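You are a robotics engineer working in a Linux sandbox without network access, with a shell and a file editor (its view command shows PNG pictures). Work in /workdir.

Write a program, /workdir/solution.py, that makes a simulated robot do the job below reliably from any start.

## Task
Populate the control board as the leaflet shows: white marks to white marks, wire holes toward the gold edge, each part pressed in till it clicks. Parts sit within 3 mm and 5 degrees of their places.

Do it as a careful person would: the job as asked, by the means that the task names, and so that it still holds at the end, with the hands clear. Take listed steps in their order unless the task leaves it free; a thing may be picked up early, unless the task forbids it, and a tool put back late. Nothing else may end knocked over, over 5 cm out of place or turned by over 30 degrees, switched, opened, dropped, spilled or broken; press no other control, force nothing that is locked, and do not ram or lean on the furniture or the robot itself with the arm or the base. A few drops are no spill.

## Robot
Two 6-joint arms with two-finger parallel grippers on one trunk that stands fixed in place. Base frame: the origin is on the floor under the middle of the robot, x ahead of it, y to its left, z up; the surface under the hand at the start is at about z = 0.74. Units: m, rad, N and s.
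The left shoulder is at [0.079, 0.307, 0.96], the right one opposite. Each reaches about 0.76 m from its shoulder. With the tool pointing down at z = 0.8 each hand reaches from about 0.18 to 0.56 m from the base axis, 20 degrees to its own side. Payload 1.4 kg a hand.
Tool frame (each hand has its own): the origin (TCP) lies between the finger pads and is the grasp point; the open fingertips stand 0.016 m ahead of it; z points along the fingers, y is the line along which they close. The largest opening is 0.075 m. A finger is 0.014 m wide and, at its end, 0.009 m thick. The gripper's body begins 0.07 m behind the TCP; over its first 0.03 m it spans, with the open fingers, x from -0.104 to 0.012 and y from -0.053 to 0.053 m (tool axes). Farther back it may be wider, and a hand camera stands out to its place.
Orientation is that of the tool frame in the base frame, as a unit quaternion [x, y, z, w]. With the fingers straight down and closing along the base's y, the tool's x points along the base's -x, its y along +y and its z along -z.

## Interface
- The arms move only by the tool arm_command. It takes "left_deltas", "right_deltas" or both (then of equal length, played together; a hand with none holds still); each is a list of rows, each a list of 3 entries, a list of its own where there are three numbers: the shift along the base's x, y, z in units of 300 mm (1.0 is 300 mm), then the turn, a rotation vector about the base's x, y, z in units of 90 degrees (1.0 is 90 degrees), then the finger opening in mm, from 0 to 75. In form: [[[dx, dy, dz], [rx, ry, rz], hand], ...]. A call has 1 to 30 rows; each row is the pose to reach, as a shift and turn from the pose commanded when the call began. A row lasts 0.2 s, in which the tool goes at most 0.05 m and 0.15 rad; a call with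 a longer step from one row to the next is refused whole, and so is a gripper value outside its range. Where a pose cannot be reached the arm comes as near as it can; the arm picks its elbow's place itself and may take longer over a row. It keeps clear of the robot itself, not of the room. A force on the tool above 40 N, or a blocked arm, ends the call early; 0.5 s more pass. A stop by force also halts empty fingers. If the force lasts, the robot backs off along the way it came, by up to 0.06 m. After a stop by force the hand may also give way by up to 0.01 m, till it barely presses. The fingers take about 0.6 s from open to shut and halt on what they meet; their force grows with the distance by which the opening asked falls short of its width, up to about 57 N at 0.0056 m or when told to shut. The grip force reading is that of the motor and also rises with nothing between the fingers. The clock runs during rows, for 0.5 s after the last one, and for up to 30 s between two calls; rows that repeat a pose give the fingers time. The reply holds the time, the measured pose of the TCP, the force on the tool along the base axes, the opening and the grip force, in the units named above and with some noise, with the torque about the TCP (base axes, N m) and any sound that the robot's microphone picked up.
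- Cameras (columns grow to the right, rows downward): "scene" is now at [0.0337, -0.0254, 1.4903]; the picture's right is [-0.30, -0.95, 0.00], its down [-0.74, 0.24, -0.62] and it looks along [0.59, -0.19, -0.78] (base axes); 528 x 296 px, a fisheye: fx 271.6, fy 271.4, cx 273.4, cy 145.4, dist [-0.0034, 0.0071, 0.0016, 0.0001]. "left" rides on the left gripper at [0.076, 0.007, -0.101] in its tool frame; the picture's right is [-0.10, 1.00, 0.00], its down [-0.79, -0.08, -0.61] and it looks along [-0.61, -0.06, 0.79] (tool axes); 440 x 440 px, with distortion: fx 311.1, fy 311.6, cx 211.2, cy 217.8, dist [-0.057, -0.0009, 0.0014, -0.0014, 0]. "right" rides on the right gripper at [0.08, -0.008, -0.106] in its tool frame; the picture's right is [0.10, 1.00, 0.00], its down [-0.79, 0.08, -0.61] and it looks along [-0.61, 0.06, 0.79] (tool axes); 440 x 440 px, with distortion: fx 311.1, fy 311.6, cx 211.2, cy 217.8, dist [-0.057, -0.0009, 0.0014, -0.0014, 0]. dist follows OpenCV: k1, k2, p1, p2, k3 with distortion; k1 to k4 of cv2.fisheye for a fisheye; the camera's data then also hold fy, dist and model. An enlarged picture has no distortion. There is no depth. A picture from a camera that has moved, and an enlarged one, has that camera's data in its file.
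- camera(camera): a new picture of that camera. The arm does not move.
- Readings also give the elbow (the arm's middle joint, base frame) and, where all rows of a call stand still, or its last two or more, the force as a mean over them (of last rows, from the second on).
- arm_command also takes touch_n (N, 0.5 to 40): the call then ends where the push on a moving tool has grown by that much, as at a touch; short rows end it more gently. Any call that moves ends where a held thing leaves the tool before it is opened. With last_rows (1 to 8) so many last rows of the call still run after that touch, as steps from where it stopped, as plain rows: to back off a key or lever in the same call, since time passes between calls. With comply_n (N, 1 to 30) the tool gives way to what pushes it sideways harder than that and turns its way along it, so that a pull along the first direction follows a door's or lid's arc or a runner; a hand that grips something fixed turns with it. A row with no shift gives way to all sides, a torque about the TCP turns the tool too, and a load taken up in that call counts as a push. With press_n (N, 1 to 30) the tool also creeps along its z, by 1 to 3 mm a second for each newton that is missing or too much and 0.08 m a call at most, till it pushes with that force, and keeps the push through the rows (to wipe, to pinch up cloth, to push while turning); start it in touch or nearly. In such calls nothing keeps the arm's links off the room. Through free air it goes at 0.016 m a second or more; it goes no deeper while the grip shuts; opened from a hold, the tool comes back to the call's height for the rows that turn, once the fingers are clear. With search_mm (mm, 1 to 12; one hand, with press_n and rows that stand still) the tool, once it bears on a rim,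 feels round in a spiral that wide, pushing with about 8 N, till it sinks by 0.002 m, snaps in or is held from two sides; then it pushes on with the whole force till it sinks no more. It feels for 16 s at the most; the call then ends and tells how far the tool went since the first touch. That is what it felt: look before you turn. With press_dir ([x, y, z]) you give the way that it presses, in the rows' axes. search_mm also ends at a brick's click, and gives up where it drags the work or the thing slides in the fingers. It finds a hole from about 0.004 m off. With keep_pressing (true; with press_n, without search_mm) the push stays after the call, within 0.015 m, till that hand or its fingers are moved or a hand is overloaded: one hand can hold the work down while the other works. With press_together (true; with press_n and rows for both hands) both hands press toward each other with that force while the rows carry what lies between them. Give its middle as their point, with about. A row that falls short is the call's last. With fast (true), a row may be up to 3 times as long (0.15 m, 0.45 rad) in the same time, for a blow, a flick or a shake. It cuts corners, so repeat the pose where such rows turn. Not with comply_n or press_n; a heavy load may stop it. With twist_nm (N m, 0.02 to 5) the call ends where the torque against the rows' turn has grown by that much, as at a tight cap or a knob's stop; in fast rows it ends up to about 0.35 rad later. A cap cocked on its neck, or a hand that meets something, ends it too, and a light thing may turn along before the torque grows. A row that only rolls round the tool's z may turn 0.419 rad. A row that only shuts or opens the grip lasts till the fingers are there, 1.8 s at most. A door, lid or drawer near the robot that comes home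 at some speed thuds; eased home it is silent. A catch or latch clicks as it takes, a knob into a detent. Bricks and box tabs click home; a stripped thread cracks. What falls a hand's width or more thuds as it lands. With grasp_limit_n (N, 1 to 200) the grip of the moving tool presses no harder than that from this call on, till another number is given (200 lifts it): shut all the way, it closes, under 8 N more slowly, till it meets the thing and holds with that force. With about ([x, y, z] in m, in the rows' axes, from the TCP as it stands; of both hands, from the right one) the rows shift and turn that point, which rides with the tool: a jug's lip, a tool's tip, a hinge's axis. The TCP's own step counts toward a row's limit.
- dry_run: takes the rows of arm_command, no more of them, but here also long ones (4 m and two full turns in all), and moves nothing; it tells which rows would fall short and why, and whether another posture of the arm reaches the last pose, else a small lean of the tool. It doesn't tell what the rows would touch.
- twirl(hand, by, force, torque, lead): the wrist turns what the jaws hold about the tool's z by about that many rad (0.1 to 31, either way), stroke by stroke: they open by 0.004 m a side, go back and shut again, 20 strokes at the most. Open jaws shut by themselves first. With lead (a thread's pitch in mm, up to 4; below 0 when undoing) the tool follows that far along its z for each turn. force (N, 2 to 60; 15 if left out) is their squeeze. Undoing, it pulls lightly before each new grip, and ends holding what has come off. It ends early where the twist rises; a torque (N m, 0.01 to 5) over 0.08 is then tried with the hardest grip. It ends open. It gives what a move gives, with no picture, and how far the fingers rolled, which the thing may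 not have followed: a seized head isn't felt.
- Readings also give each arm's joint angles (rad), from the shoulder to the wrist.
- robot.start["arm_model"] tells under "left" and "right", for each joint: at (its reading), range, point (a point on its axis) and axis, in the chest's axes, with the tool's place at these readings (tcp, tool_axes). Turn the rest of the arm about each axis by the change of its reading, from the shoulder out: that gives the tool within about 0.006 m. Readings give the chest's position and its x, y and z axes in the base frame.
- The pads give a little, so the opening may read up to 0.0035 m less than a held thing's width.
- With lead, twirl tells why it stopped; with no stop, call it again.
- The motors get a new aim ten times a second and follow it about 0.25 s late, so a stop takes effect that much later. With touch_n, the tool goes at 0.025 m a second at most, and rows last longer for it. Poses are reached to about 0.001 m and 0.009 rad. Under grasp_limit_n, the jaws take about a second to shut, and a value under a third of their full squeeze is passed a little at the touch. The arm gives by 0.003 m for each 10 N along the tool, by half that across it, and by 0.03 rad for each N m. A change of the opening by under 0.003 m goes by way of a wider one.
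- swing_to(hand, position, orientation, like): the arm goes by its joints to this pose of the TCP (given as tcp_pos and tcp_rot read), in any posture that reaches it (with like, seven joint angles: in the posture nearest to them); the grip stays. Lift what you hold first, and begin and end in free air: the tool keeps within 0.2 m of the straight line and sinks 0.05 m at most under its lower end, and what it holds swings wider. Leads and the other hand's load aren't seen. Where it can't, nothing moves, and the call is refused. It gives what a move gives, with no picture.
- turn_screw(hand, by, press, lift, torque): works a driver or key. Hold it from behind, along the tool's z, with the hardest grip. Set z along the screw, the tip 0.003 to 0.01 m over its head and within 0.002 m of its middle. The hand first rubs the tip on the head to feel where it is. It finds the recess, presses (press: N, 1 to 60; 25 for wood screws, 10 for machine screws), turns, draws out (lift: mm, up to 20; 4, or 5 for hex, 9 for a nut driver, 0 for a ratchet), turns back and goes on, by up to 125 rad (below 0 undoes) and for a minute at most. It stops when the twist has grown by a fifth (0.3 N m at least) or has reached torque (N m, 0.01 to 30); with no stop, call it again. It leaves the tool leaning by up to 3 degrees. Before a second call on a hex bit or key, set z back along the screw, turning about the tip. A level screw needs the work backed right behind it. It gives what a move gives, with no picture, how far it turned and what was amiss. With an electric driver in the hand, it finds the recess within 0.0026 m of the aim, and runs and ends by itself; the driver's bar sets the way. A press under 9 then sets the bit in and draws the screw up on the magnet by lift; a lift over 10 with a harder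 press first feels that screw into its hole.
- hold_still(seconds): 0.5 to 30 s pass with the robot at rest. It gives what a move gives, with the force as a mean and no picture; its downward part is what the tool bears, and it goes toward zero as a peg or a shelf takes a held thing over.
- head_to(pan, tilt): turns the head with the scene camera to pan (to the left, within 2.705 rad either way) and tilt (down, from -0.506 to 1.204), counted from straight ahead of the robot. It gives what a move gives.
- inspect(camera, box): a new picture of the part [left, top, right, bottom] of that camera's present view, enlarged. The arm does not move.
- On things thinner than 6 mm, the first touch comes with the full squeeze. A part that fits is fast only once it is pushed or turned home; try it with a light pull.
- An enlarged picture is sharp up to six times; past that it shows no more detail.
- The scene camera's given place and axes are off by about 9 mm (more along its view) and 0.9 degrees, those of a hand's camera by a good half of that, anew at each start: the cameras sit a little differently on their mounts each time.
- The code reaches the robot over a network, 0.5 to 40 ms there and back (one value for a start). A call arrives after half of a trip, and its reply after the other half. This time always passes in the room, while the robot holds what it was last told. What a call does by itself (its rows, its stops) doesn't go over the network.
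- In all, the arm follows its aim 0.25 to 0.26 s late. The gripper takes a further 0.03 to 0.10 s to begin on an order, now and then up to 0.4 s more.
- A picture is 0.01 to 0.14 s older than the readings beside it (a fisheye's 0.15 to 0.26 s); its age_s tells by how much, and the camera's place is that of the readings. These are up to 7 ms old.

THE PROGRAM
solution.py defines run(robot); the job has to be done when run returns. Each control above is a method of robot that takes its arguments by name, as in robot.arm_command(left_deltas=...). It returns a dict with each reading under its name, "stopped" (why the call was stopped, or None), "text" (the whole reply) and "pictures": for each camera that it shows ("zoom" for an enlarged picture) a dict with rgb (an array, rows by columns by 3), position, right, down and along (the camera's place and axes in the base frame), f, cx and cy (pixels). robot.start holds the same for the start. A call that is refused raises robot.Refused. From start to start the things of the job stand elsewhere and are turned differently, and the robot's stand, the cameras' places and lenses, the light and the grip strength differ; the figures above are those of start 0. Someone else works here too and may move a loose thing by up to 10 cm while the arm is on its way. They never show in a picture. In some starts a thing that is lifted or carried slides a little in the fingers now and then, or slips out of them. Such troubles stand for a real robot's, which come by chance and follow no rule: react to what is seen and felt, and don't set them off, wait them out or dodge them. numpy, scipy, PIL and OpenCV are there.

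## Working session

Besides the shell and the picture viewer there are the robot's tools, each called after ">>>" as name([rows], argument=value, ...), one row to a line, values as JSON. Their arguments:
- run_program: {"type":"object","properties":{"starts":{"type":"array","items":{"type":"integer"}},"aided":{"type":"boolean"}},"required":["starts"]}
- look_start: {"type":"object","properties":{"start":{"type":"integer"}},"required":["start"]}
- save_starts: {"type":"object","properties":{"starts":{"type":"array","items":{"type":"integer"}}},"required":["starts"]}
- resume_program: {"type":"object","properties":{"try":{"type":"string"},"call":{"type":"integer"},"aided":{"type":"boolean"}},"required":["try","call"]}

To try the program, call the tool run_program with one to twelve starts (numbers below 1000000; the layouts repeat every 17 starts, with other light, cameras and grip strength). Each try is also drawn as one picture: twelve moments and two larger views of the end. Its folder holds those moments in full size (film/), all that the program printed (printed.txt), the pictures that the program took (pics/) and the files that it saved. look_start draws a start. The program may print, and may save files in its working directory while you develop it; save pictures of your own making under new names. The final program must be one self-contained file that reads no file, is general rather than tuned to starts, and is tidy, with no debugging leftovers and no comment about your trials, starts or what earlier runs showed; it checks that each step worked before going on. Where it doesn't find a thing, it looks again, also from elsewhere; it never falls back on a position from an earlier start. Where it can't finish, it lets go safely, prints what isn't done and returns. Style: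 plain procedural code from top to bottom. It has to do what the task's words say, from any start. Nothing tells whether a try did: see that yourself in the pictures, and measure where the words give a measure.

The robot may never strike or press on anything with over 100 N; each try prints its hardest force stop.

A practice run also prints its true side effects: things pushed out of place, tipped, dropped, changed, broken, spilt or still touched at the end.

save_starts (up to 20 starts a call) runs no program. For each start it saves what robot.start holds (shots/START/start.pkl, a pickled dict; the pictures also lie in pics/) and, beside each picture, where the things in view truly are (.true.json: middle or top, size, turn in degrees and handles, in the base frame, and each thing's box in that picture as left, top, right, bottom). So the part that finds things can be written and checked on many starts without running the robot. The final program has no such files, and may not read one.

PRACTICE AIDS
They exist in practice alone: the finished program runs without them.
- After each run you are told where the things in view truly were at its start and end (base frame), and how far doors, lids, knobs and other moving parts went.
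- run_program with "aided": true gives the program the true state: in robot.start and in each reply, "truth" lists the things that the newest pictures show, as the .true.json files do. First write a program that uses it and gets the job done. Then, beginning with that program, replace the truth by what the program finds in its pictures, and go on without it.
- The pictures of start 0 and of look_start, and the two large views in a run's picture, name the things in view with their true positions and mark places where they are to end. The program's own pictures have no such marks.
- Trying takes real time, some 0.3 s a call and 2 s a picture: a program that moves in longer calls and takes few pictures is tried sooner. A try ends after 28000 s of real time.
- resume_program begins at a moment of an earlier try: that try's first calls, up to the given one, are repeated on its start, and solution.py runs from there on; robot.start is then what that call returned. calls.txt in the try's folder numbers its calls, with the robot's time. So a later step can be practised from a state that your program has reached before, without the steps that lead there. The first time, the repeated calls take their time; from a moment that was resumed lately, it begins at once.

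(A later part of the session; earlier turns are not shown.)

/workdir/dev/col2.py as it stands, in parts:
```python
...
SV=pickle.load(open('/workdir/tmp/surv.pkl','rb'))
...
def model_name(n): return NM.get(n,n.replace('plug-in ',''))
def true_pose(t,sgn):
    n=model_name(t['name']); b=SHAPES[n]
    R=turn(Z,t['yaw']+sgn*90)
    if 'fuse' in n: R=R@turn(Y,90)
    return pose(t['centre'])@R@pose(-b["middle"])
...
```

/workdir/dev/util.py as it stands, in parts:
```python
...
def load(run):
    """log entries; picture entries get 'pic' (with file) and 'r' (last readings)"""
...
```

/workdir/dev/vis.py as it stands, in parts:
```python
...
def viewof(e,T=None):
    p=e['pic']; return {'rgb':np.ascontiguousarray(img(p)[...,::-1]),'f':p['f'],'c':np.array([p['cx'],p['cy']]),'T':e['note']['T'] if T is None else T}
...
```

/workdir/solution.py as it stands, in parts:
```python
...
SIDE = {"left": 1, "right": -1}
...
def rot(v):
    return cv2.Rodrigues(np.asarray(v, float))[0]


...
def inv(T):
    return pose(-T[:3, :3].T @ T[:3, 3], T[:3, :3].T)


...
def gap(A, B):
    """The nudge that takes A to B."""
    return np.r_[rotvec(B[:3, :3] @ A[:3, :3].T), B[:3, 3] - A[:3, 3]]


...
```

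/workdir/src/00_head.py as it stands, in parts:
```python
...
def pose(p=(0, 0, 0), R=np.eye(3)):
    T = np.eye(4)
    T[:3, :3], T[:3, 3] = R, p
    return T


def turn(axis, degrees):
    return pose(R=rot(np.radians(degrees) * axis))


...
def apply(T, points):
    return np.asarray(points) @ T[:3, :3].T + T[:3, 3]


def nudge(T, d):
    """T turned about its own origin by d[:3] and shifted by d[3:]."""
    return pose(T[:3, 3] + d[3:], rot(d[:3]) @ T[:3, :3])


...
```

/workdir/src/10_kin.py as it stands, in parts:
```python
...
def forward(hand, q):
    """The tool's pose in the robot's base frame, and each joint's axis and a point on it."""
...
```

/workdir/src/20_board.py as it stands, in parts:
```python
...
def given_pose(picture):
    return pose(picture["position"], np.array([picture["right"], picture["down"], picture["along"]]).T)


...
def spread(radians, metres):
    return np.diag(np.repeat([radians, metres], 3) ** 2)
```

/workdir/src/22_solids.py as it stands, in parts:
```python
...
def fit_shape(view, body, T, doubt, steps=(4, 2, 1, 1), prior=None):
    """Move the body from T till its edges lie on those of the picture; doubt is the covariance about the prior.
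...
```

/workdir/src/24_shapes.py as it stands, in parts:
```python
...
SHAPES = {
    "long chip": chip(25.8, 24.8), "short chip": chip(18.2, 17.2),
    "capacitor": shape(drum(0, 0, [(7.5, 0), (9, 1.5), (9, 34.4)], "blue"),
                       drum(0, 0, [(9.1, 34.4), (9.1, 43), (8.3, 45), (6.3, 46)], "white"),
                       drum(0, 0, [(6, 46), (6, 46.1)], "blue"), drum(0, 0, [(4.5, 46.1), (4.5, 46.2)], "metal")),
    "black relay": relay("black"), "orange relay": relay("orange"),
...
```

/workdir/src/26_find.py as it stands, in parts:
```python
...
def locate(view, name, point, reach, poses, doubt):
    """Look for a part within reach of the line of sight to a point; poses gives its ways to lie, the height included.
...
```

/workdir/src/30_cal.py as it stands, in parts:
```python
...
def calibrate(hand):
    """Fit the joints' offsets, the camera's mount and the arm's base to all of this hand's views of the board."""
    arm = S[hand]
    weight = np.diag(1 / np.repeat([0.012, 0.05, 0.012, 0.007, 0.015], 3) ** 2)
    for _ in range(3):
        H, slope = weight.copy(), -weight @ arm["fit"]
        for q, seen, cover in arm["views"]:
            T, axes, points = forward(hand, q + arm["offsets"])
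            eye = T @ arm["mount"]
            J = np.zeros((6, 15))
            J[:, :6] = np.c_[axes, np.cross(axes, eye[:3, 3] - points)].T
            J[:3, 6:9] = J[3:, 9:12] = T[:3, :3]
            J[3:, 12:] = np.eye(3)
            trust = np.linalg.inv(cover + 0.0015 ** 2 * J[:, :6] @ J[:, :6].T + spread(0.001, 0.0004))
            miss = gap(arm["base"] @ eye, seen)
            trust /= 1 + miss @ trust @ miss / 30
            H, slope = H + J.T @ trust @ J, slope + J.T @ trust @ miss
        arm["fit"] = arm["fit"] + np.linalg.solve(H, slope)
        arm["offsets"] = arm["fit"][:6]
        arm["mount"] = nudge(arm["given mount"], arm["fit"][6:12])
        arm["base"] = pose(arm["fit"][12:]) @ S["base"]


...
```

View /workdir/tmp/a.png

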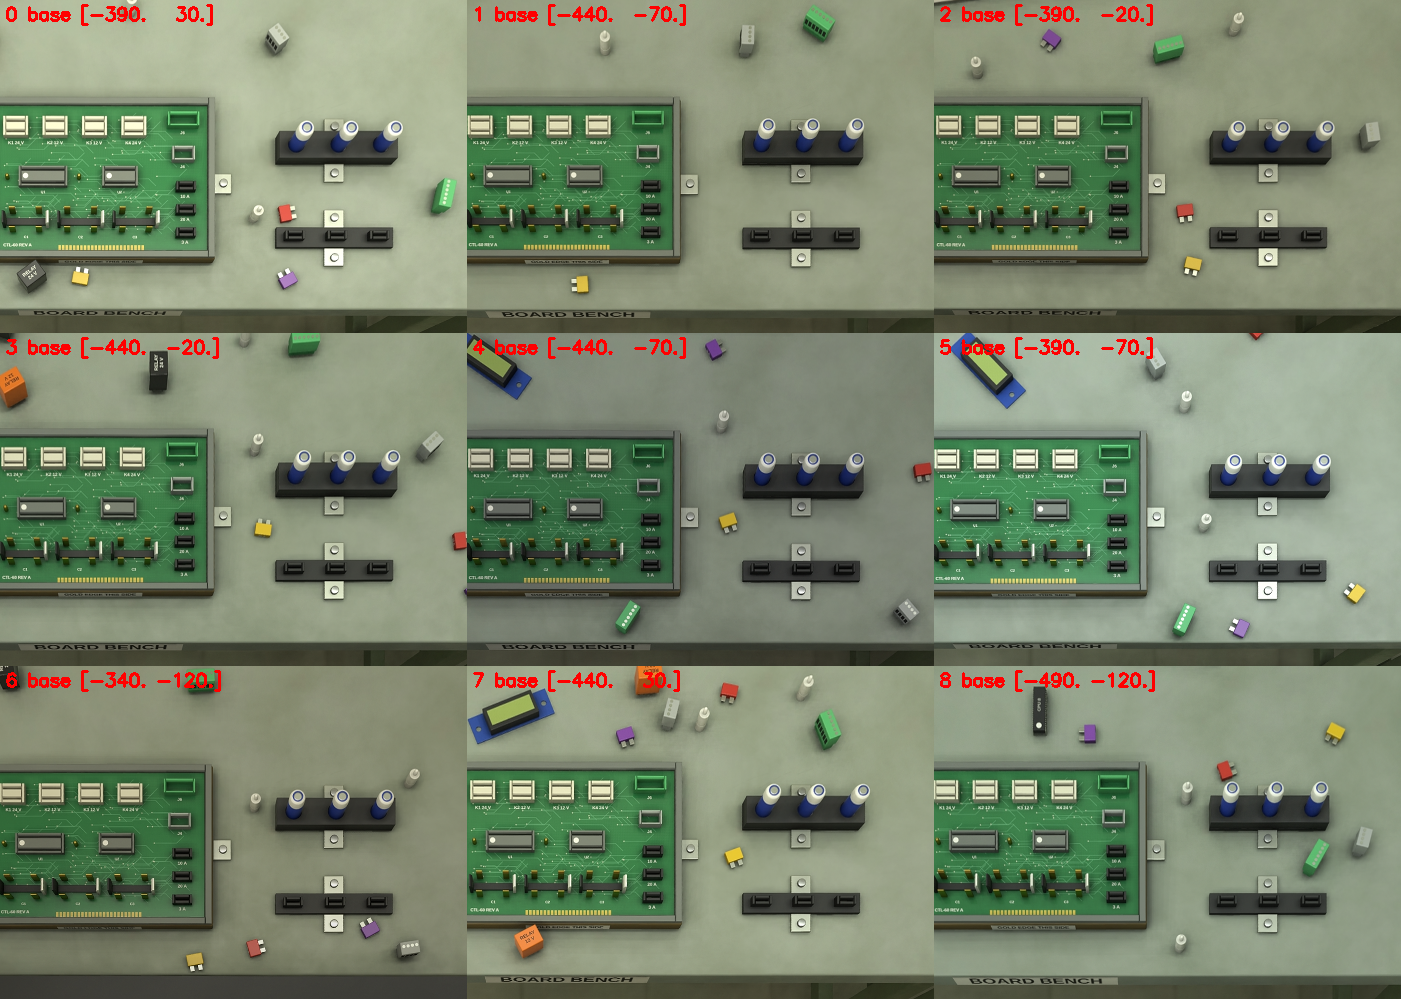

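View /workdir/tmp/b.png

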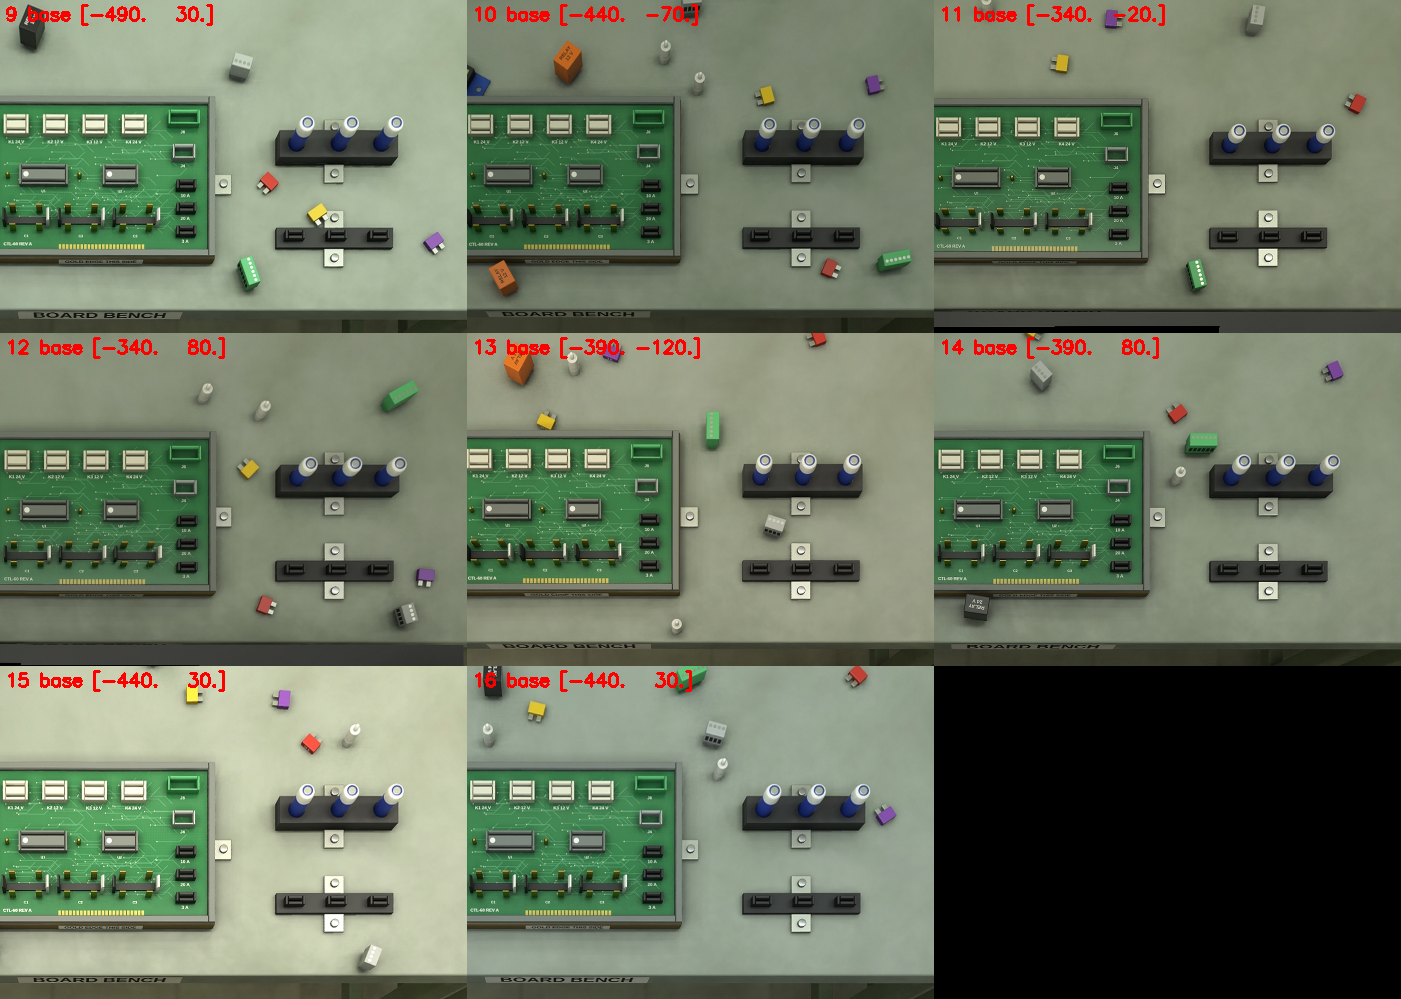

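```bash
cd /workdir && cat dev/exp3.py | head -70; cat dev/cal1.py | head -60; cat dev/dim1.py | head -40
```

```text
SOCK = {"K1": (62, 101), "K2": (62, 55), "K3": (62, 8), "K4": (62, -39), "J6": (66, -96), "J4": (26, -96), "F1": (-12, -99), "F2": (-39, -99), "F3": (-66, -99), "U1": (0, 68), "U2": (0, -22), "P1": (0, 110), "P2": (0, 26), "C1": (-52, 88), "C2": (-52, 24), "C3": (-52, -40)}
def visible(h, P, r):
    e = inv(tool(h) @ S[h]["mount"]); d = apply(e, P); u = d[:2] / d[2] * 311 + [211, 218]
    return d[2] > 0 and 30 < u[0] < 410 and 30 < u[1] and (u[1] < 140 or (u[1] < 235 and 160 < u[0] < 290)) and norm(d) < r
def run(robot):
    start_up(robot, n=8)
    truth = {}
    for e in LOG:
        for t in e.get("truth", []): truth[(t["name"], round(t["centre"][0], 2), round(t["centre"][1], 2))] = t
    for h, spots in (("left", [(40, 90), (-30, 70), (30, 10)]), ("right", [(45, -80), (-40, -80), (-25, -30)])):
        go(h, ready(h))
        for sp in spots:
            P = np.r_[sp, 0] * 1e-3
            for yaw, pitch in ((0, 0), (0, -25), (-SIDE[h] * 90, 0), (-SIDE[h] * 130, 0), (SIDE[h] * 60, 0), (-SIDE[h] * 45, 15)):
                R = ori(yaw, pitch); look = R[:3, :3] @ np.array([-0.72, 0, 0.7])
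                T = pose(P - look * 0.2 - R[:3, :3] @ S[h]["mount"][:3, 3]) @ R
                T[2, 3] = max(T[2, 3], 0.05)
                if not path_ok(h, T, 0.028): continue
                go(h, T)
                S["tag"] = "reg"
                v = sight_board(h, P * 0.6, 0.08)
                if v is None: continue
                corr = v["T"] @ inv(v["given"])
                for k, s in SOCK.items():
                    Q = np.r_[s, 6] * 1e-3
                    if norm(Q - P) < 0.06 and visible(h, Q, 0.25):
                        S["tag"] = k
                        w = zoom(h, Q, 0.036 if k[0] in "UC" else 0.024)
                        note(T=v["T"] @ inv(v["given"]) @ w["given"])
        S["tag"] = None
        go(h, ready(h))
        for t in truth.values():
            P = apply(S["base"], t["centre"])
            if P[1] * SIDE[h] < 0 or "board" in t["name"]: continue
            go(h, raised(tool(h), max(0, 0.1 - tool(h)[2, 3])))
            for yaw, pitch in ((0, 0), (0, -35), (-SIDE[h] * 100, 0), (-SIDE[h] * 140, 10), (SIDE[h] * 60, 0), (SIDE[h] * 20, 20)):
                R = ori(yaw, pitch); look = R[:3, :3] @ np.array([-0.72, 0, 0.7])
                T = pose(P - look * 0.2 - R[:3, :3] @ S[h]["mount"][:3, 3]) @ R
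                T[2, 3] = max(T[2, 3], 0.062)
                if not path_ok(h, T, 0.04): continue
                S["tag"] = None
                go(h, T)
                S["tag"] = t["name"]
                w = zoom(h, P, 0.008 + 0.6 * max(t["size"]))
                note(T=w["T"], thing=t, base=S["base"])
        S["tag"] = None
        go(h, raised(tool(h), max(0, 0.1 - tool(h)[2, 3])))
        go(h, ready(h))
        for o in (75, 50, 30, 16, 6, 0):
            S[h]["opening"] = o; play(h, [S[h]["aim"]] * 4)
            S["tag"] = "fingers"
            enlarge(h, np.array([220, 220]), 220); note(hand=h)
            enlarge(h, np.array([220, 190]), 130 if o > 30 else 60); note(hand=h)
        S[h]["opening"] = 75; S["tag"] = None
        park(h)
exec(open('/workdir/dev/map1.py').read())
V,S_,sd,out=pickle.load(open('/workdir/tmp/reg1.pkl','rb'))
SIDE={'left':1,'right':-1}
def rx(a): return rv([a,0,0])
def ry(a): return rv([0,a,0])
def rz(a): return rv([0,0,a])
def fk(h,q,full=False):
    s=SIDE[h];R=rz(-s*q[0]);p=np.array([0.06,0.3*s,0.96]);P=[p];A=[np.array([0,0,-s])]
    p=p+R@[0.02,0,0];P.append(p);A.append(R[:,1]);R=R@ry(q[1])
    p=p+R@[0,0,0.264];P.append(p);A.append(R[:,1]);R=R@ry(q[2]-np.pi/2)
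    p=p+R@[0.245,0,0.06];P.append(p);A.append(R[:,1]);R=R@ry(q[3]-np.pi/2)
    p=p+R@[0,0,-0.074];P.append(p);A.append(s*R[:,0]);R=R@rx(s*(q[4]-np.pi/2))
    P.append(p);A.append(s*R[:,2]);R=R@rz(s*q[5])@np.diag([-1.,1,-1])
    p=p+R@[0.044,0,0.1663]
    return (p,R,np.array(P),np.array(A)) if full else (p,R)
def grav(h,q):
    p,R,P,A=fk(h,q,True)
    ms=[(1.2,(P[1]+P[2])/2,2),(0.95,(P[2]+P[3])/2,3),(0.45,P[4],4),(0.4,P[4]+R@[0,0,0.03],5),(0.7,p+R@[-0.03,0,-0.09],6)]
    return np.array([sum(A[j]@np.cross(c-P[j],[0,0,-9.81*m]) for m,c,k in ms if k>j) for j in range(6)])
D={}
for st in (15,6,10,13):
  for h in SIDE:
    rows=[];prev=None
    for o in out:
        if o['st']!=st or o['e']['args']['camera']!=h: continue
        r=o['e']['r'];q=np.delete(r[h+'_joint angles'],2);Rc,tc=camof(o['e']['pic'])
        p,R=fk(h,q)
        rows.append(dict(q=q,dq=q-(prev if prev is not None else q),R=o['R'],t=o['t'],B=o['B'],mR=R.T@Rc,mt=R.T@(tc-p),g=grav(h,q),C=o['C'],Rc=Rc,tc=tc,e=o['e']));prev=q
    D[st,h]=rows
if __name__=='__main__':
  for k,rows in D.items():
    mt=np.array([r['mt'] for r in rows]);er=np.degrees([lg(r['R']@r['Rc'].T) for r in rows]);et=np.array([r['t']+r['B']-r['tc'] for r in rows])*1e3
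    print(k,'mount',mt.mean(0),mt.std(0)*1e3,'rot err',er.mean(0).round(1),er.std(0).round(1),'pos',et.mean(0).round(1),et.std(0).round(1))
  print(np.sqrt(np.median([np.diag(r['C']) for r in rows],0))*1e3)
  for mode in ('off','off+grav','off+grav+sign','off+grav+sign+dir'):
   for (st,h),rows in D.items():
    mR=Rot.from_matrix([r['mR'] for r in rows]).mean().as_matrix();mt=np.mean([r['mt'] for r in rows],0)
    def f(x,raw=False):
        res=[]
        for r in rows:
            dq=x[:6].copy()
            if 'grav' in mode: dq+=x[17:23]*r['g']
            if 'sign' in mode: dq+=x[23:29]*np.tanh(r['g']/0.05)
            if 'dir' in mode: dq+=x[29:35]*np.tanh(r['dq']/0.03)
            p,R=fk(h,r['q']+dq);Rc=R@rv(x[6:9])@mR;tc=p+R@(mt+x[9:12])
            W=rz(x[15]);res.append(np.r_[lg(W@r['R']@Rc.T)/0.003,(W@r['t']*(1+x[16])+r['B']+x[12:15]-tc)/0.001])
        res=np.array(res)
        return res*[0.172,0.172,0.172,1,1,1] if raw else np.r_[res.ravel(),x/0.05]
    x=least_squares(f,np.zeros(35),max_nfev=6).x
    print(mode,st,h,'res',f(x,True).std(0).round(2),'dq',np.degrees(x[:6]).round(1),'m',np.degrees(x[6:9]).round(1),(x[9:15]*1e3).round(1),np.degrees(x[15]).round(2),x[16].round(4))
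    if 'dir' in mode: print('      grav',np.degrees(x[17:23]).round(2),'sign',np.degrees(x[23:29]).round(2),'dir',np.degrees(x[29:35]).round(2))
exec(open('/workdir/dev/vis.py').read())
def sock(p):
    w,l,s,xo,xi,H,bx,bz=[p[k] for k in 'w l s xo xi H bx bz'.split()]
    out=[block(both(w),(s,l),(0,H),'a',0,(0,0,bx,0),bz),block(both(w),(-l,-s),(0,H),'a',0,(0,0,0,bx),bz),
         block((xo,w),both(s),(0,H),'a',0,(bx,0,0,0),bz),block((-w,-xo),both(s),(0,H),'a',0,(0,bx,0,0),bz)]
    if p['mid']: out.append(block(both(xi),both(s),(0,H),'a',0,(bx,bx,0,0),bz))
    return [(a+[p['x'],p['y'],0],b,c) for a,b,c in out]
def holder(p):
    out=[block(both(p['rw']),both(p['s']),(0,p['rh']),'a')]
    for sy in (1,-1):
        out.append(block(both(p['ew']),(sy*p['s'],sy*p['l']),(0,p['eh']),'a',0,(0,0,p['eb']*(sy>0),p['eb']*(sy<0)),p['ez']))
        for sx in (1,-1): out.append(block((sx*p['xi'],sx*p['xo']),(sy*p['t0'],sy*p['t1']),(0,p['H']),'a',0,(p['bx']*(sx>0),p['bx']*(sx<0),0,0),p['bz']))
    return [(a+[p['x'],p['y'],0],b,c) for a,b,c in out]
def pin(p): return [drum(p['x'],p['y'],[(p['r'],0),(p['r'],p['h']),(p['rt'],p['H'])],'a')]
K=dict(w=11.5,l=15.5,s=11,xo=7,xi=5,H=8,bx=1.2,bz=2,mid=1)
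U=dict(w=11.5,l=29,s=26,xo=8.6,xi=6.4,H=5,bx=1.2,bz=2,mid=1)
J=dict(w=8.5,l=18.5,s=15.5,xo=5.5,xi=0,H=10,bx=1.2,bz=2,mid=0)
F=dict(w=5,l=11.5,s=8.3,xo=1,xi=0,H=9,bx=1.2,bz=2,mid=0)
C=dict(rw=4,rh=2,s=24,l=27,ew=7,eh=16,eb=1.5,ez=3,xi=10,xo=12,t0=12.5,t1=19.5,H=16,bx=1.3,bz=3)
SPEC={'K1':(sock,K,62,101),'K2':(sock,K,62,55),'K3':(sock,K,62,8),'K4':(sock,K,62,-39),'U1':(sock,U,0,68),'U2':(sock,dict(U,l=21,s=18),0,-22),'J6':(sock,J,66,-96),'J4':(sock,dict(J,l=13.5,s=10.5),26,-96),
 'F1':(sock,F,-12,-99),'F2':(sock,F,-39,-99),'F3':(sock,F,-66,-99),'C1':(holder,C,-52,88),'C2':(holder,C,-52,24),'C3':(holder,C,-52,-40),'P1':(pin,dict(r=2.5,h=4,rt=1,H=7),0,110),'P2':(pin,dict(r=2.5,h=4,rt=1,H=7),0,26)}
if __name__=='__main__':
  ims=[]
  for k in sys.argv[1:]:
    f,p,x,y=SPEC[k];p=dict(p,x=x,y=y)
    obs=[[viewof(e),np.eye(4)] for r in ('010_start0','010_start10') for e in pick(r,k)]
    print(k,end=' ')
    free=[a for a in p if a!='mid' and (a!='xi' or p.get('mid',1))]
    p=fit_dims(f,p,obs,free,doubt=spread(0.0005,0.0002),steps=(4,4,2,2,2,1,1),sig=1.0)
    b=shape(*f(p))
    for i in (0,len(obs)-2): ims.append(draw(obs[i][0],[(b,obs[i][1])],gain=1.4))
  mont(ims,'/workdir/tmp/a.png',4,440)
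```

```bash
cd /workdir && cat > dev/cal2.py <<'E'
exec(open('/workdir/dev/col2.py').read().split("if __name__")[0])
import time
OUT={}
for s in (0,10):
    L=load('010_start%d'%s); SS=pickle.loads(L['S']); B=SV[s]['B']; rows=[]
    for e in L['log']:
        if 'pic' in e and 'thing' in e.get('note',{}):
            t=dict(e['note']['thing']); t['centre']=apply(B,t['centre']); n=model_name(t['name']); h=e['args']['camera']
            v=viewof(e); T0=true_pose(t,-1 if 'fuse' in n else 1); t0=time.time()
            poses=[pose(t['centre'])@turn(Z,a)@pose(-t['centre'])@T0 for a in (0,180)]
            sc,T=locate(v,n,t['centre'],0.012,poses,np.diag([.012,.012,.1,.005,.005,.004])**2)
            T,C,ed=fit_shape(v,SHAPES[n],T,np.diag([.012,.012,.1,.005,.005,.004])**2,(2,1))
            d=apply(T,SHAPES[n]['middle'])-t['centre']
            rows.append(dict(h=h,n=n,q=np.delete(e['r'][h+'_joint angles'],2),cam=apply(inv(v['T']),apply(T,SHAPES[n]['middle'])),true=t['centre'],sc=sc,d=d))
            if len(rows)%5==0: print(s,h,n,'%.2f %.2f'%(sc,ed),np.round(t['centre']*1e3),np.round(d*1e3,1),np.round(np.sqrt(np.diag(C))[3:]*1e3,2),'%.1fs'%(time.time()-t0))
    OUT[s]=dict(rows=rows,S=SS); print('scores',np.sort([r['sc'] for r in rows])[:8].round(2))
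pickle.dump(OUT,open('/workdir/tmp/cal2.pkl','wb'))
E
OMP_NUM_THREADS=1 timeout 500 python3 dev/cal2.py
```

```text
0 left long chip 0.91 0.85 [ 68. 168. -11.] [-1.5  3.5 -1.3] [0.28 0.16 0.64] 0.1s
0 left black relay 0.86 0.80 [208. 266.  -1.] [ 0.3  2.1 -0.5] [0.34 0.06 0.17] 0.1s
0 left orange relay 0.92 0.85 [161. 143.  -1.] [ 0.5  1.7 -1.9] [0.21 0.07 0.24] 0.1s
0 left black relay 0.81 0.90 [-117.   81.   -1.] [-1.2  2.1 -1.9] [0.12 0.08 0.31] 0.1s
0 left display 0.90 0.90 [ 31. 248. -11.] [1.7 1.7 0.6] [0.77 0.09 0.52] 0.1s
0 right capacitor 0.75 0.68 [  40. -230.   11.] [ 5.1 -1.8 -1.3] [0.95 0.17 0.28] 0.1s
0 right capacitor 0.83 0.76 [  40. -280.   11.] [ 0.  -4.  -3.1] [0.29 0.48 0.48] 0.1s
0 right capacitor 0.82 0.75 [  40. -330.   11.] [ 0.2 -4.2 -2.4] [0.32 0.51 0.49] 0.1s
0 right red fuse 0.82 0.70 [ -36. -224.  -13.] [-1.1 -1.   0.3] [0.24 0.4  0.57] 0.0s
0 right purple fuse 0.87 0.74 [-113. -223.  -13.] [-3.6 -2.8  0. ] [0.21 0.11 0.58] 0.1s
0 right grey plug 0.85 0.76 [ 166. -208.   -5.] [ 0.2 -1.1  0.4] [0.41 0.1  0.53] 0.0s
0 right spacer 0.87 0.79 [ -40. -184.   -2.] [-0.3 -3.9  1.9] [0.09 0.45 0.66] 0.1s
scores [0.1  0.37 0.75 0.77 0.77 0.77 0.79 0.81]
10 left short chip 0.86 0.74 [-82. 376. -11.] [-2.6  3.6  1. ] [0.34 0.08 0.42] 0.1s
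10 left black relay 0.83 0.79 [103. 297.  -1.] [ 3.1  3.3 -0.4] [0.28 0.05 0.14] 0.1s
10 left orange relay 0.89 0.89 [-120.   74.   -1.] [-1.5 -0.9 -1.1] [0.15 0.14 0.34] 0.1s
10 left black relay 0.80 0.81 [ 20. 241.  -1.] [-0.5  1.5 -1.2] [0.07 0.22 0.26] 0.1s
10 left display 0.92 0.93 [135. 144. -11.] [5.1 2.1 3. ] [0.23 0.32 0.53] 0.1s
10 right capacitor 0.81 0.75 [  40. -280.   11.] [ 2.2 -2.6 -3. ] [0.48 0.15 0.46] 0.1s
10 right capacitor 0.82 0.73 [  40. -330.   11.] [ 1.  -2.7 -4. ] [0.51 0.15 0.44] 0.1s
10 right red fuse 0.05 0.05 [-102. -316.  -13.] [23.2  7.9  0.2] [3.04 0.21 1.72] 0.0s
10 right yellow fuse 0.90 0.79 [ 104. -236.  -13.] [-0.8 -2.8 -2.1] [0.09 0.32 0.52] 0.1s
10 right green plug 0.85 0.84 [ -97. -387.   -5.] [-3.6 -2.1 -0.7] [0.17 0.11 0.45] 0.1s
scores [0.05 0.1  0.45 0.51 0.76 0.76 0.77 0.78]
```

```bash
cd /workdir && cat > dev/cal3.py <<'E'
exec(open('/workdir/dev/col2.py').read().split("if __name__")[0])
from scipy.optimize import least_squares
D=pickle.load(open('/workdir/tmp/cal2.pkl','rb'))
def grav(h,q):
    T,A,P=forward(h,q); p,R=T[:3,3],T[:3,:3]
    ms=[(1.2,(P[1]+P[2])/2,2),(0.95,(P[2]+P[3])/2,3),(0.45,P[4],4),(0.4,P[4]+R@[0,0,0.03],5),(0.7,p+R@[-0.03,0,-0.09],6)]
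    return np.array([sum(A[j]@np.cross(c-P[j],[0,0,-9.81*m]) for m,c,k in ms if k>j) for j in range(6)])
for s in D:
  for h in SIDE:
    arm=D[s]['S'][h]; rows=[r for r in D[s]['rows'] if r['h']==h and r['sc']>0.7]; V=arm['views']
    gv=[grav(h,v[0]) for v in V]; gr=[grav(h,r['q']) for r in rows]
    Wv=[np.linalg.cholesky(np.linalg.inv(v[2]+spread(0.002,0.0006))).T for v in V]
    for mode in ('off','off+parts','sag','sag+parts','sag+yaw+scale+parts','gain+parts','link+parts'):
        def cam(x,q,g):
            q=q+x[:6]+('sag' in mode)*x[15:21]*g*0.2+('gain' in mode)*x[15:21]*(q-[0,.6,1.4,1.1,1.57,0])*0.3
            T,A,P=forward(h,q)
            if 'link' in mode: T=pose(0.3*(x[15]*(P[2]-P[1])+x[16]*(P[3]-P[2])+x[17]*(P[4]-P[3])+0.2*x[18]*A[1]))@T
            E=pose(x[12:15]*.3)@D[s]['S']['base']@T@nudge(arm['given mount'],x[6:12]*np.repeat([.24,.14],3))
            if 'yaw' in mode: E=pose(R=rot(x[21:24]*0.1))@E
            if 'scale' in mode: E[:3,3]*=1+0.1*x[24]
            return E
        def f(x,raw=False):
            a=np.array([gap(cam(x,v[0],g),v[1]) for v,g in zip(V,gv)])
            b=np.array([apply(cam(x,r['q'],g),r['cam'])-r['true'] for r,g in zip(rows,gr)])
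            if raw: return a,b
            return np.r_[np.concatenate([w@m for w,m in zip(Wv,a)]),b.ravel()/0.001*('parts' in mode),x/0.05]
        x=least_squares(f,np.zeros(25),max_nfev=5).x; a,b=f(x,True)
        print(s,h,mode.ljust(20),'views',np.round(np.sqrt((a**2).mean(0))*1e3,1),'parts',np.round(np.sqrt((b**2).mean(0))*1e3,1),np.round(x[15:21]*100,1) if mode[:3]!='off' else '',np.round(x[21:]*100,2) if 'yaw' in mode else '')
E
OMP_NUM_THREADS=1 timeout 570 python3 dev/cal3.py
```

```text
0 left off                  views [2.4 2.8 2.1 0.6 0.7 0.8] parts [2.1 2.3 1.7]  
0 left off+parts            views [3.3 2.7 2.2 0.7 0.8 0.8] parts [1.1 1.2 1.6]  
0 left sag                  views [1.9 1.3 2.  0.6 0.7 0.7] parts [1.7 2.1 1.9] [-0.   0.4 -0.6  6.   1.7  0.3] 
0 left sag+parts            views [2.5 1.9 2.1 0.6 0.8 0.7] parts [0.9 1.  1.6] [0.  0.6 0.5 4.8 0.4 0.4] 
0 left sag+yaw+scale+parts  views [1.2 1.2 1.9 0.5 0.6 0.4] parts [0.8 0.8 1.3] [-0.   0.6 -0.7  5.7  2.7  0.8] [  2.51 -11.13  -0.38  -3.44]
0 left gain+parts           views [2.3 1.8 2.3 0.6 0.6 0.8] parts [0.9 0.9 1.6] [-2.2 -2.  -2.9 -4.3  1.  -0.2] 
0 left link+parts           views [2.2 2.8 2.1 0.6 0.7 0.8] parts [0.8 0.8 1.5] [-1.5 -3.  -7.2 -6.8  0.   0. ] 
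0 right off                  views [3.  2.8 2.4 0.4 0.6 0.9] parts [3.  2.4 2. ]  
0 right off+parts            views [3.5 2.6 2.5 0.7 0.8 1. ] parts [2.6 1.5 1.8]  
0 right sag                  views [2.8 1.4 2.4 0.4 0.6 0.8] parts [2.6 2.5 2.1] [-0.   0.2 -0.5  5.6 -0.4  0.9] 
0 right sag+parts            views [3.3 2.  2.5 0.6 0.7 0.9] parts [2.2 1.3 1.8] [-0.   1.2 -1.   6.3 -0.7  0.6] 
0 right sag+yaw+scale+parts  views [1.8 1.9 2.3 0.4 0.6 0.3] parts [2.1 1.2 1.5] [-0.   0.9 -1.3  6.9  1.9  1.6] [ -3.07 -11.44  -0.2   -3.68]
0 right gain+parts           views [3.1 2.2 2.2 0.5 0.7 1. ] parts [2.2 1.3 1.8] [-2.1 -0.1 -3.4 -5.2  0.5 -0. ] 
0 right link+parts           views [2.9 2.8 2.4 0.6 0.7 1.1] parts [2.2 1.2 1.8] [ -3.5  -2.9 -13.8   3.3   0.    0. ] 
10 left off                  views [1.9 3.5 3.  0.6 0.8 0.6] parts [2.4 1.7 1.4]  
10 left off+parts            views [2.5 3.6 3.  0.6 0.9 0.7] parts [2.  1.1 1.4]  
10 left sag                  views [1.8 1.7 3.  0.5 0.8 0.5] parts [2.  1.9 1.4] [-0.   0.1  0.2  4.9  3.3 -2.5] 
10 left sag+parts            views [2.1 2.3 2.9 0.5 1.  0.5] parts [1.5 0.9 1.3] [ 0.   0.8 -0.2  6.2  1.8 -2.2] 
10 left sag+yaw+scale+parts  views [1.3 1.6 2.5 0.5 0.8 0.3] parts [1.3 0.8 1.1] [-0.   0.7 -1.2  6.4  6.2 -2.3] [  1.73 -11.31  -0.22  -2.85]
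10 left gain+parts           views [2.2 1.9 3.1 0.5 0.9 0.6] parts [1.4 0.9 1.2] [-1.5  0.5 -2.6 -5.4 -0.5  0. ] 
10 left link+parts           views [1.9 3.5 3.  0.5 0.9 0.7] parts [1.3 0.9 1.3] [-2.  -3.  -9.  -3.8  0.   0. ] 
10 right off                  views [2.  2.8 2.8 0.6 0.7 0.7] parts [2.5 2.5 2.6]  
10 right off+parts            views [2.4 2.8 2.9 0.9 0.9 1. ] parts [2.  1.4 2. ]  
10 right sag                  views [1.4 1.6 2.9 0.6 0.7 0.6] parts [1.9 2.5 2.8] [-0.   0.2 -0.5  4.7  5.   0.5] 
10 right sag+parts            views [1.8 1.5 2.9 0.8 0.8 0.9] parts [1.5 1.  1.8] [0.  1.  0.8 5.  6.  0.9] 
10 right sag+yaw+scale+parts  views [1.4 1.2 2.4 0.8 0.7 0.4] parts [1.6 1.  1.4] [-0.   0.9 -1.   6.4  6.2  0.7] [-6.76 -7.7   0.53 -2.57]
10 right gain+parts           views [1.7 1.9 3.  0.8 0.7 1. ] parts [1.6 1.  2. ] [-2.1 -0.9 -3.4 -4.8 -2.2 -0.2] 
10 right link+parts           views [2.1 2.8 2.9 0.8 0.7 1. ] parts [1.7 1.  2. ] [-1.7 -3.2 -9.2  2.4  0.   0. ] 
```

```bash
cd /workdir && cat > dev/cal4.py <<'E'
exec(open('/workdir/dev/col2.py').read().split("if __name__")[0])
from scipy.optimize import least_squares
print('scene rot', np.round(np.mean([gap(SV[s]['B']@given_pose(SV[s]['views'][0]['pic']),SV[s]['views'][0]['T']) for s in range(17)],0)*1e3,1), np.round(np.std([gap(SV[s]['B']@given_pose(SV[s]['views'][0]['pic']),SV[s]['views'][0]['T']) for s in range(17)],0)*1e3,1))
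D=pickle.load(open('/workdir/tmp/cal2.pkl','rb'))
for s in D:
  for h in SIDE:
    arm=D[s]['S'][h]; rows=[r for r in D[s]['rows'] if r['h']==h and r['sc']>0.7]; V=arm['views']
    Wv=[np.linalg.cholesky(np.linalg.inv(v[2]+spread(0.002,0.0006))).T for v in V]
    for mode in ('sag','sag+tilt','sag+tilt+parts'):
        def cam(x,q):
            b=q[1]+q[2]+q[3]-np.pi
            q=q+x[:6]+np.array([0,0,0,(-0.02+x[15]*.2)*np.sin(b),(0.005+x[16]*.2)*np.cos(q[4]),0])
            T,A,P=forward(h,q)
            E=pose(x[12:15]*.3)@D[s]['S']['base']@T@nudge(arm['given mount'],x[6:12]*np.repeat([.24,.14],3))
            if 'tilt' in mode: E=pose(R=rot(x[21:24]*0.2))@E
            return E
        def f(x,raw=False):
            a=np.array([gap(cam(x,v[0]),v[1]) for v in V])
            b=np.array([apply(cam(x,r['q']),r['cam'])-r['true'] for r in rows])
            if raw: return a,b
            return np.r_[np.concatenate([w@m for w,m in zip(Wv,a)]),b.ravel()/0.001*('parts' in mode),x/0.05]
        x=least_squares(f,np.zeros(25),max_nfev=5).x; a,b=f(x,True)
        print(s,h,mode.ljust(20),'views',np.round(np.sqrt((a**2).mean(0))*1e3,1),'parts',np.round(np.sqrt((b**2).mean(0))*1e3,1),np.round(x[15:17]*.2+[-.02,.005],3),np.round(x[21:24]*.2,3),np.round(x[6:12]*np.repeat([.24,.14],3)*1e3,1))
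    for n in sorted(set(r['n'] for r in rows)): print('      ',n,np.round(np.mean([c for c,r in zip(b,rows) if r['n']==n],0)*1e3,1),np.round(np.std([c for c,r in zip(b,rows) if r['n']==n],0)*1e3,1))
E
OMP_NUM_THREADS=1 timeout 570 python3 dev/cal4.py
```

```text
scene rot [ 1.2  0.1 -2.7 -1.8  2.1 -0.1] [10.4  8.9  6.3  5.   5.2  8.4]
0 left sag                  views [2.  1.3 2.  0.5 0.7 0.7] parts [1.5 2.4 1.9] [-0.019  0.   ] [0. 0. 0.] [  0.3   5.2  -0.1  11.   -1.  -15.2]
0 left sag+tilt             views [1.4 1.2 2.  0.4 0.6 0.4] parts [0.8 1.6 1.4] [-0.017  0.005] [ 0.001 -0.013 -0.001] [  0.2   5.   -0.1  11.   -1.  -15.4]
0 left sag+tilt+parts       views [1.4 1.2 2.1 0.4 0.7 0.5] parts [0.8 0.9 1.4] [-0.016  0.006] [-0.    -0.016 -0.001] [  0.2   4.8  -0.1  11.   -1.  -15. ]
       black relay [-0.5  0.7 -0.7] [0.4 0.7 0.9]
       display [-0.1  0.5  0.1] [0.4 0.8 0.3]
       long chip [-0.2  0.8  0.5] [0.9 1.1 0.9]
       orange relay [ 0.3  0.4 -1. ] [0.6 0.5 0.7]
       short chip [ 0.1 -0.1  1. ] [1.  0.6 1.6]
       yellow fuse [-0.5  0.3  0.5] [1.4 0.5 2.9]
0 right sag                  views [2.8 1.5 2.4 0.4 0.6 0.8] parts [2.7 2.6 2.2] [-0.018 -0.   ] [0. 0. 0.] [-1.   4.9  1.  -0.2 -0.4 -0.2]
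0 right sag+tilt             views [1.4 1.4 2.4 0.3 0.6 0.4] parts [2.4 1.4 1.8] [-0.018  0.008] [ 0.003 -0.018 -0.001] [-1.1  4.8  1.1 -0.1 -0.5  0.1]
0 right sag+tilt+parts       views [1.5 1.5 2.5 0.3 0.6 0.3] parts [2.4 1.3 1.6] [-0.017  0.007] [ 0.    -0.019 -0.001] [-1.3  4.7  1.  -0.  -0.3  0.1]
       capacitor [ 1.6 -0.3 -1.5] [1.4 1.5 1. ]
       green plug [-1.2 -0.4  0.4] [0.6 0.4 0.6]
       grey plug [0.8 0.8 1.4] [1.2 0.6 0.9]
       purple fuse [-1.2 -0.4  0.6] [0.8 1.1 0.3]
       red fuse [-2.5 -0.5  1.2] [4.3 0.9 1.8]
       spacer [0.  0.2 1. ] [1.1 1.4 1.3]
10 left sag                  views [1.8 1.7 3.  0.5 0.8 0.5] parts [2.1 2.  1.4] [-0.017  0.004] [0. 0. 0.] [ 5.  -6.3 -4.9  0.4  2.2 -4.8]
10 left sag+tilt             views [1.4 1.7 2.5 0.5 0.8 0.3] parts [1.6 1.3 1.3] [-0.015  0.008] [ 0.003 -0.01  -0.001] [ 4.6 -6.3 -4.9  0.4  2.2 -4.8]
10 left sag+tilt+parts       views [1.6 1.7 2.5 0.5 0.8 0.3] parts [1.5 0.8 1.2] [-0.016  0.01 ] [-0.001 -0.017 -0.001] [ 4.6 -6.4 -4.9  0.5  2.1 -4.4]
       black relay [ 0.8  0.  -0.8] [1.  0.8 0.4]
       display [1.9 0.1 2.1] [2.1 0.6 1.4]
       long chip [-0.4 -0.  -0.1] [1.5 1.  1.3]
       orange relay [-0.3 -0.1 -0.1] [0.5 0.8 0.8]
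       short chip [-1.2  0.5  0.2] [0.4 0.6 0.4]
10 right sag                  views [1.4 1.6 2.9 0.6 0.7 0.7] parts [1.9 2.6 2.8] [-0.015  0.007] [0. 0. 0.] [  7.1 -10.8   0.3  -2.1  -0.    6.3]
10 right sag+tilt             views [1.2 1.4 2.4 0.6 0.7 0.4] parts [2.2 2.1 1.6] [-0.015  0.008] [-0.005 -0.008  0.002] [  7.  -10.8   0.4  -2.   -0.    6.4]
10 right sag+tilt+parts       views [1.5 1.5 2.5 0.7 0.7 0.5] parts [1.7 1.1 1.6] [-0.018  0.011] [-0.001 -0.018  0.002] [  6.7 -10.6   0.3  -1.7   0.1   5.9]
       capacitor [ 1.3 -0.7 -1.3] [1.1 1.  0.8]
       green plug [-0.6  0.7  0.5] [0.3 0.6 0.1]
       grey plug [-0.3 -1.1  1.9] [0. 0. 0.]
       red fuse [-2.5 -0.5  1.2] [2.5 0.5 2.7]
       spacer [0.2 0.4 0.7] [0.2 0.  0.3]
       yellow fuse [0.5 0.5 1.1] [0.1 1.  0.4]
```

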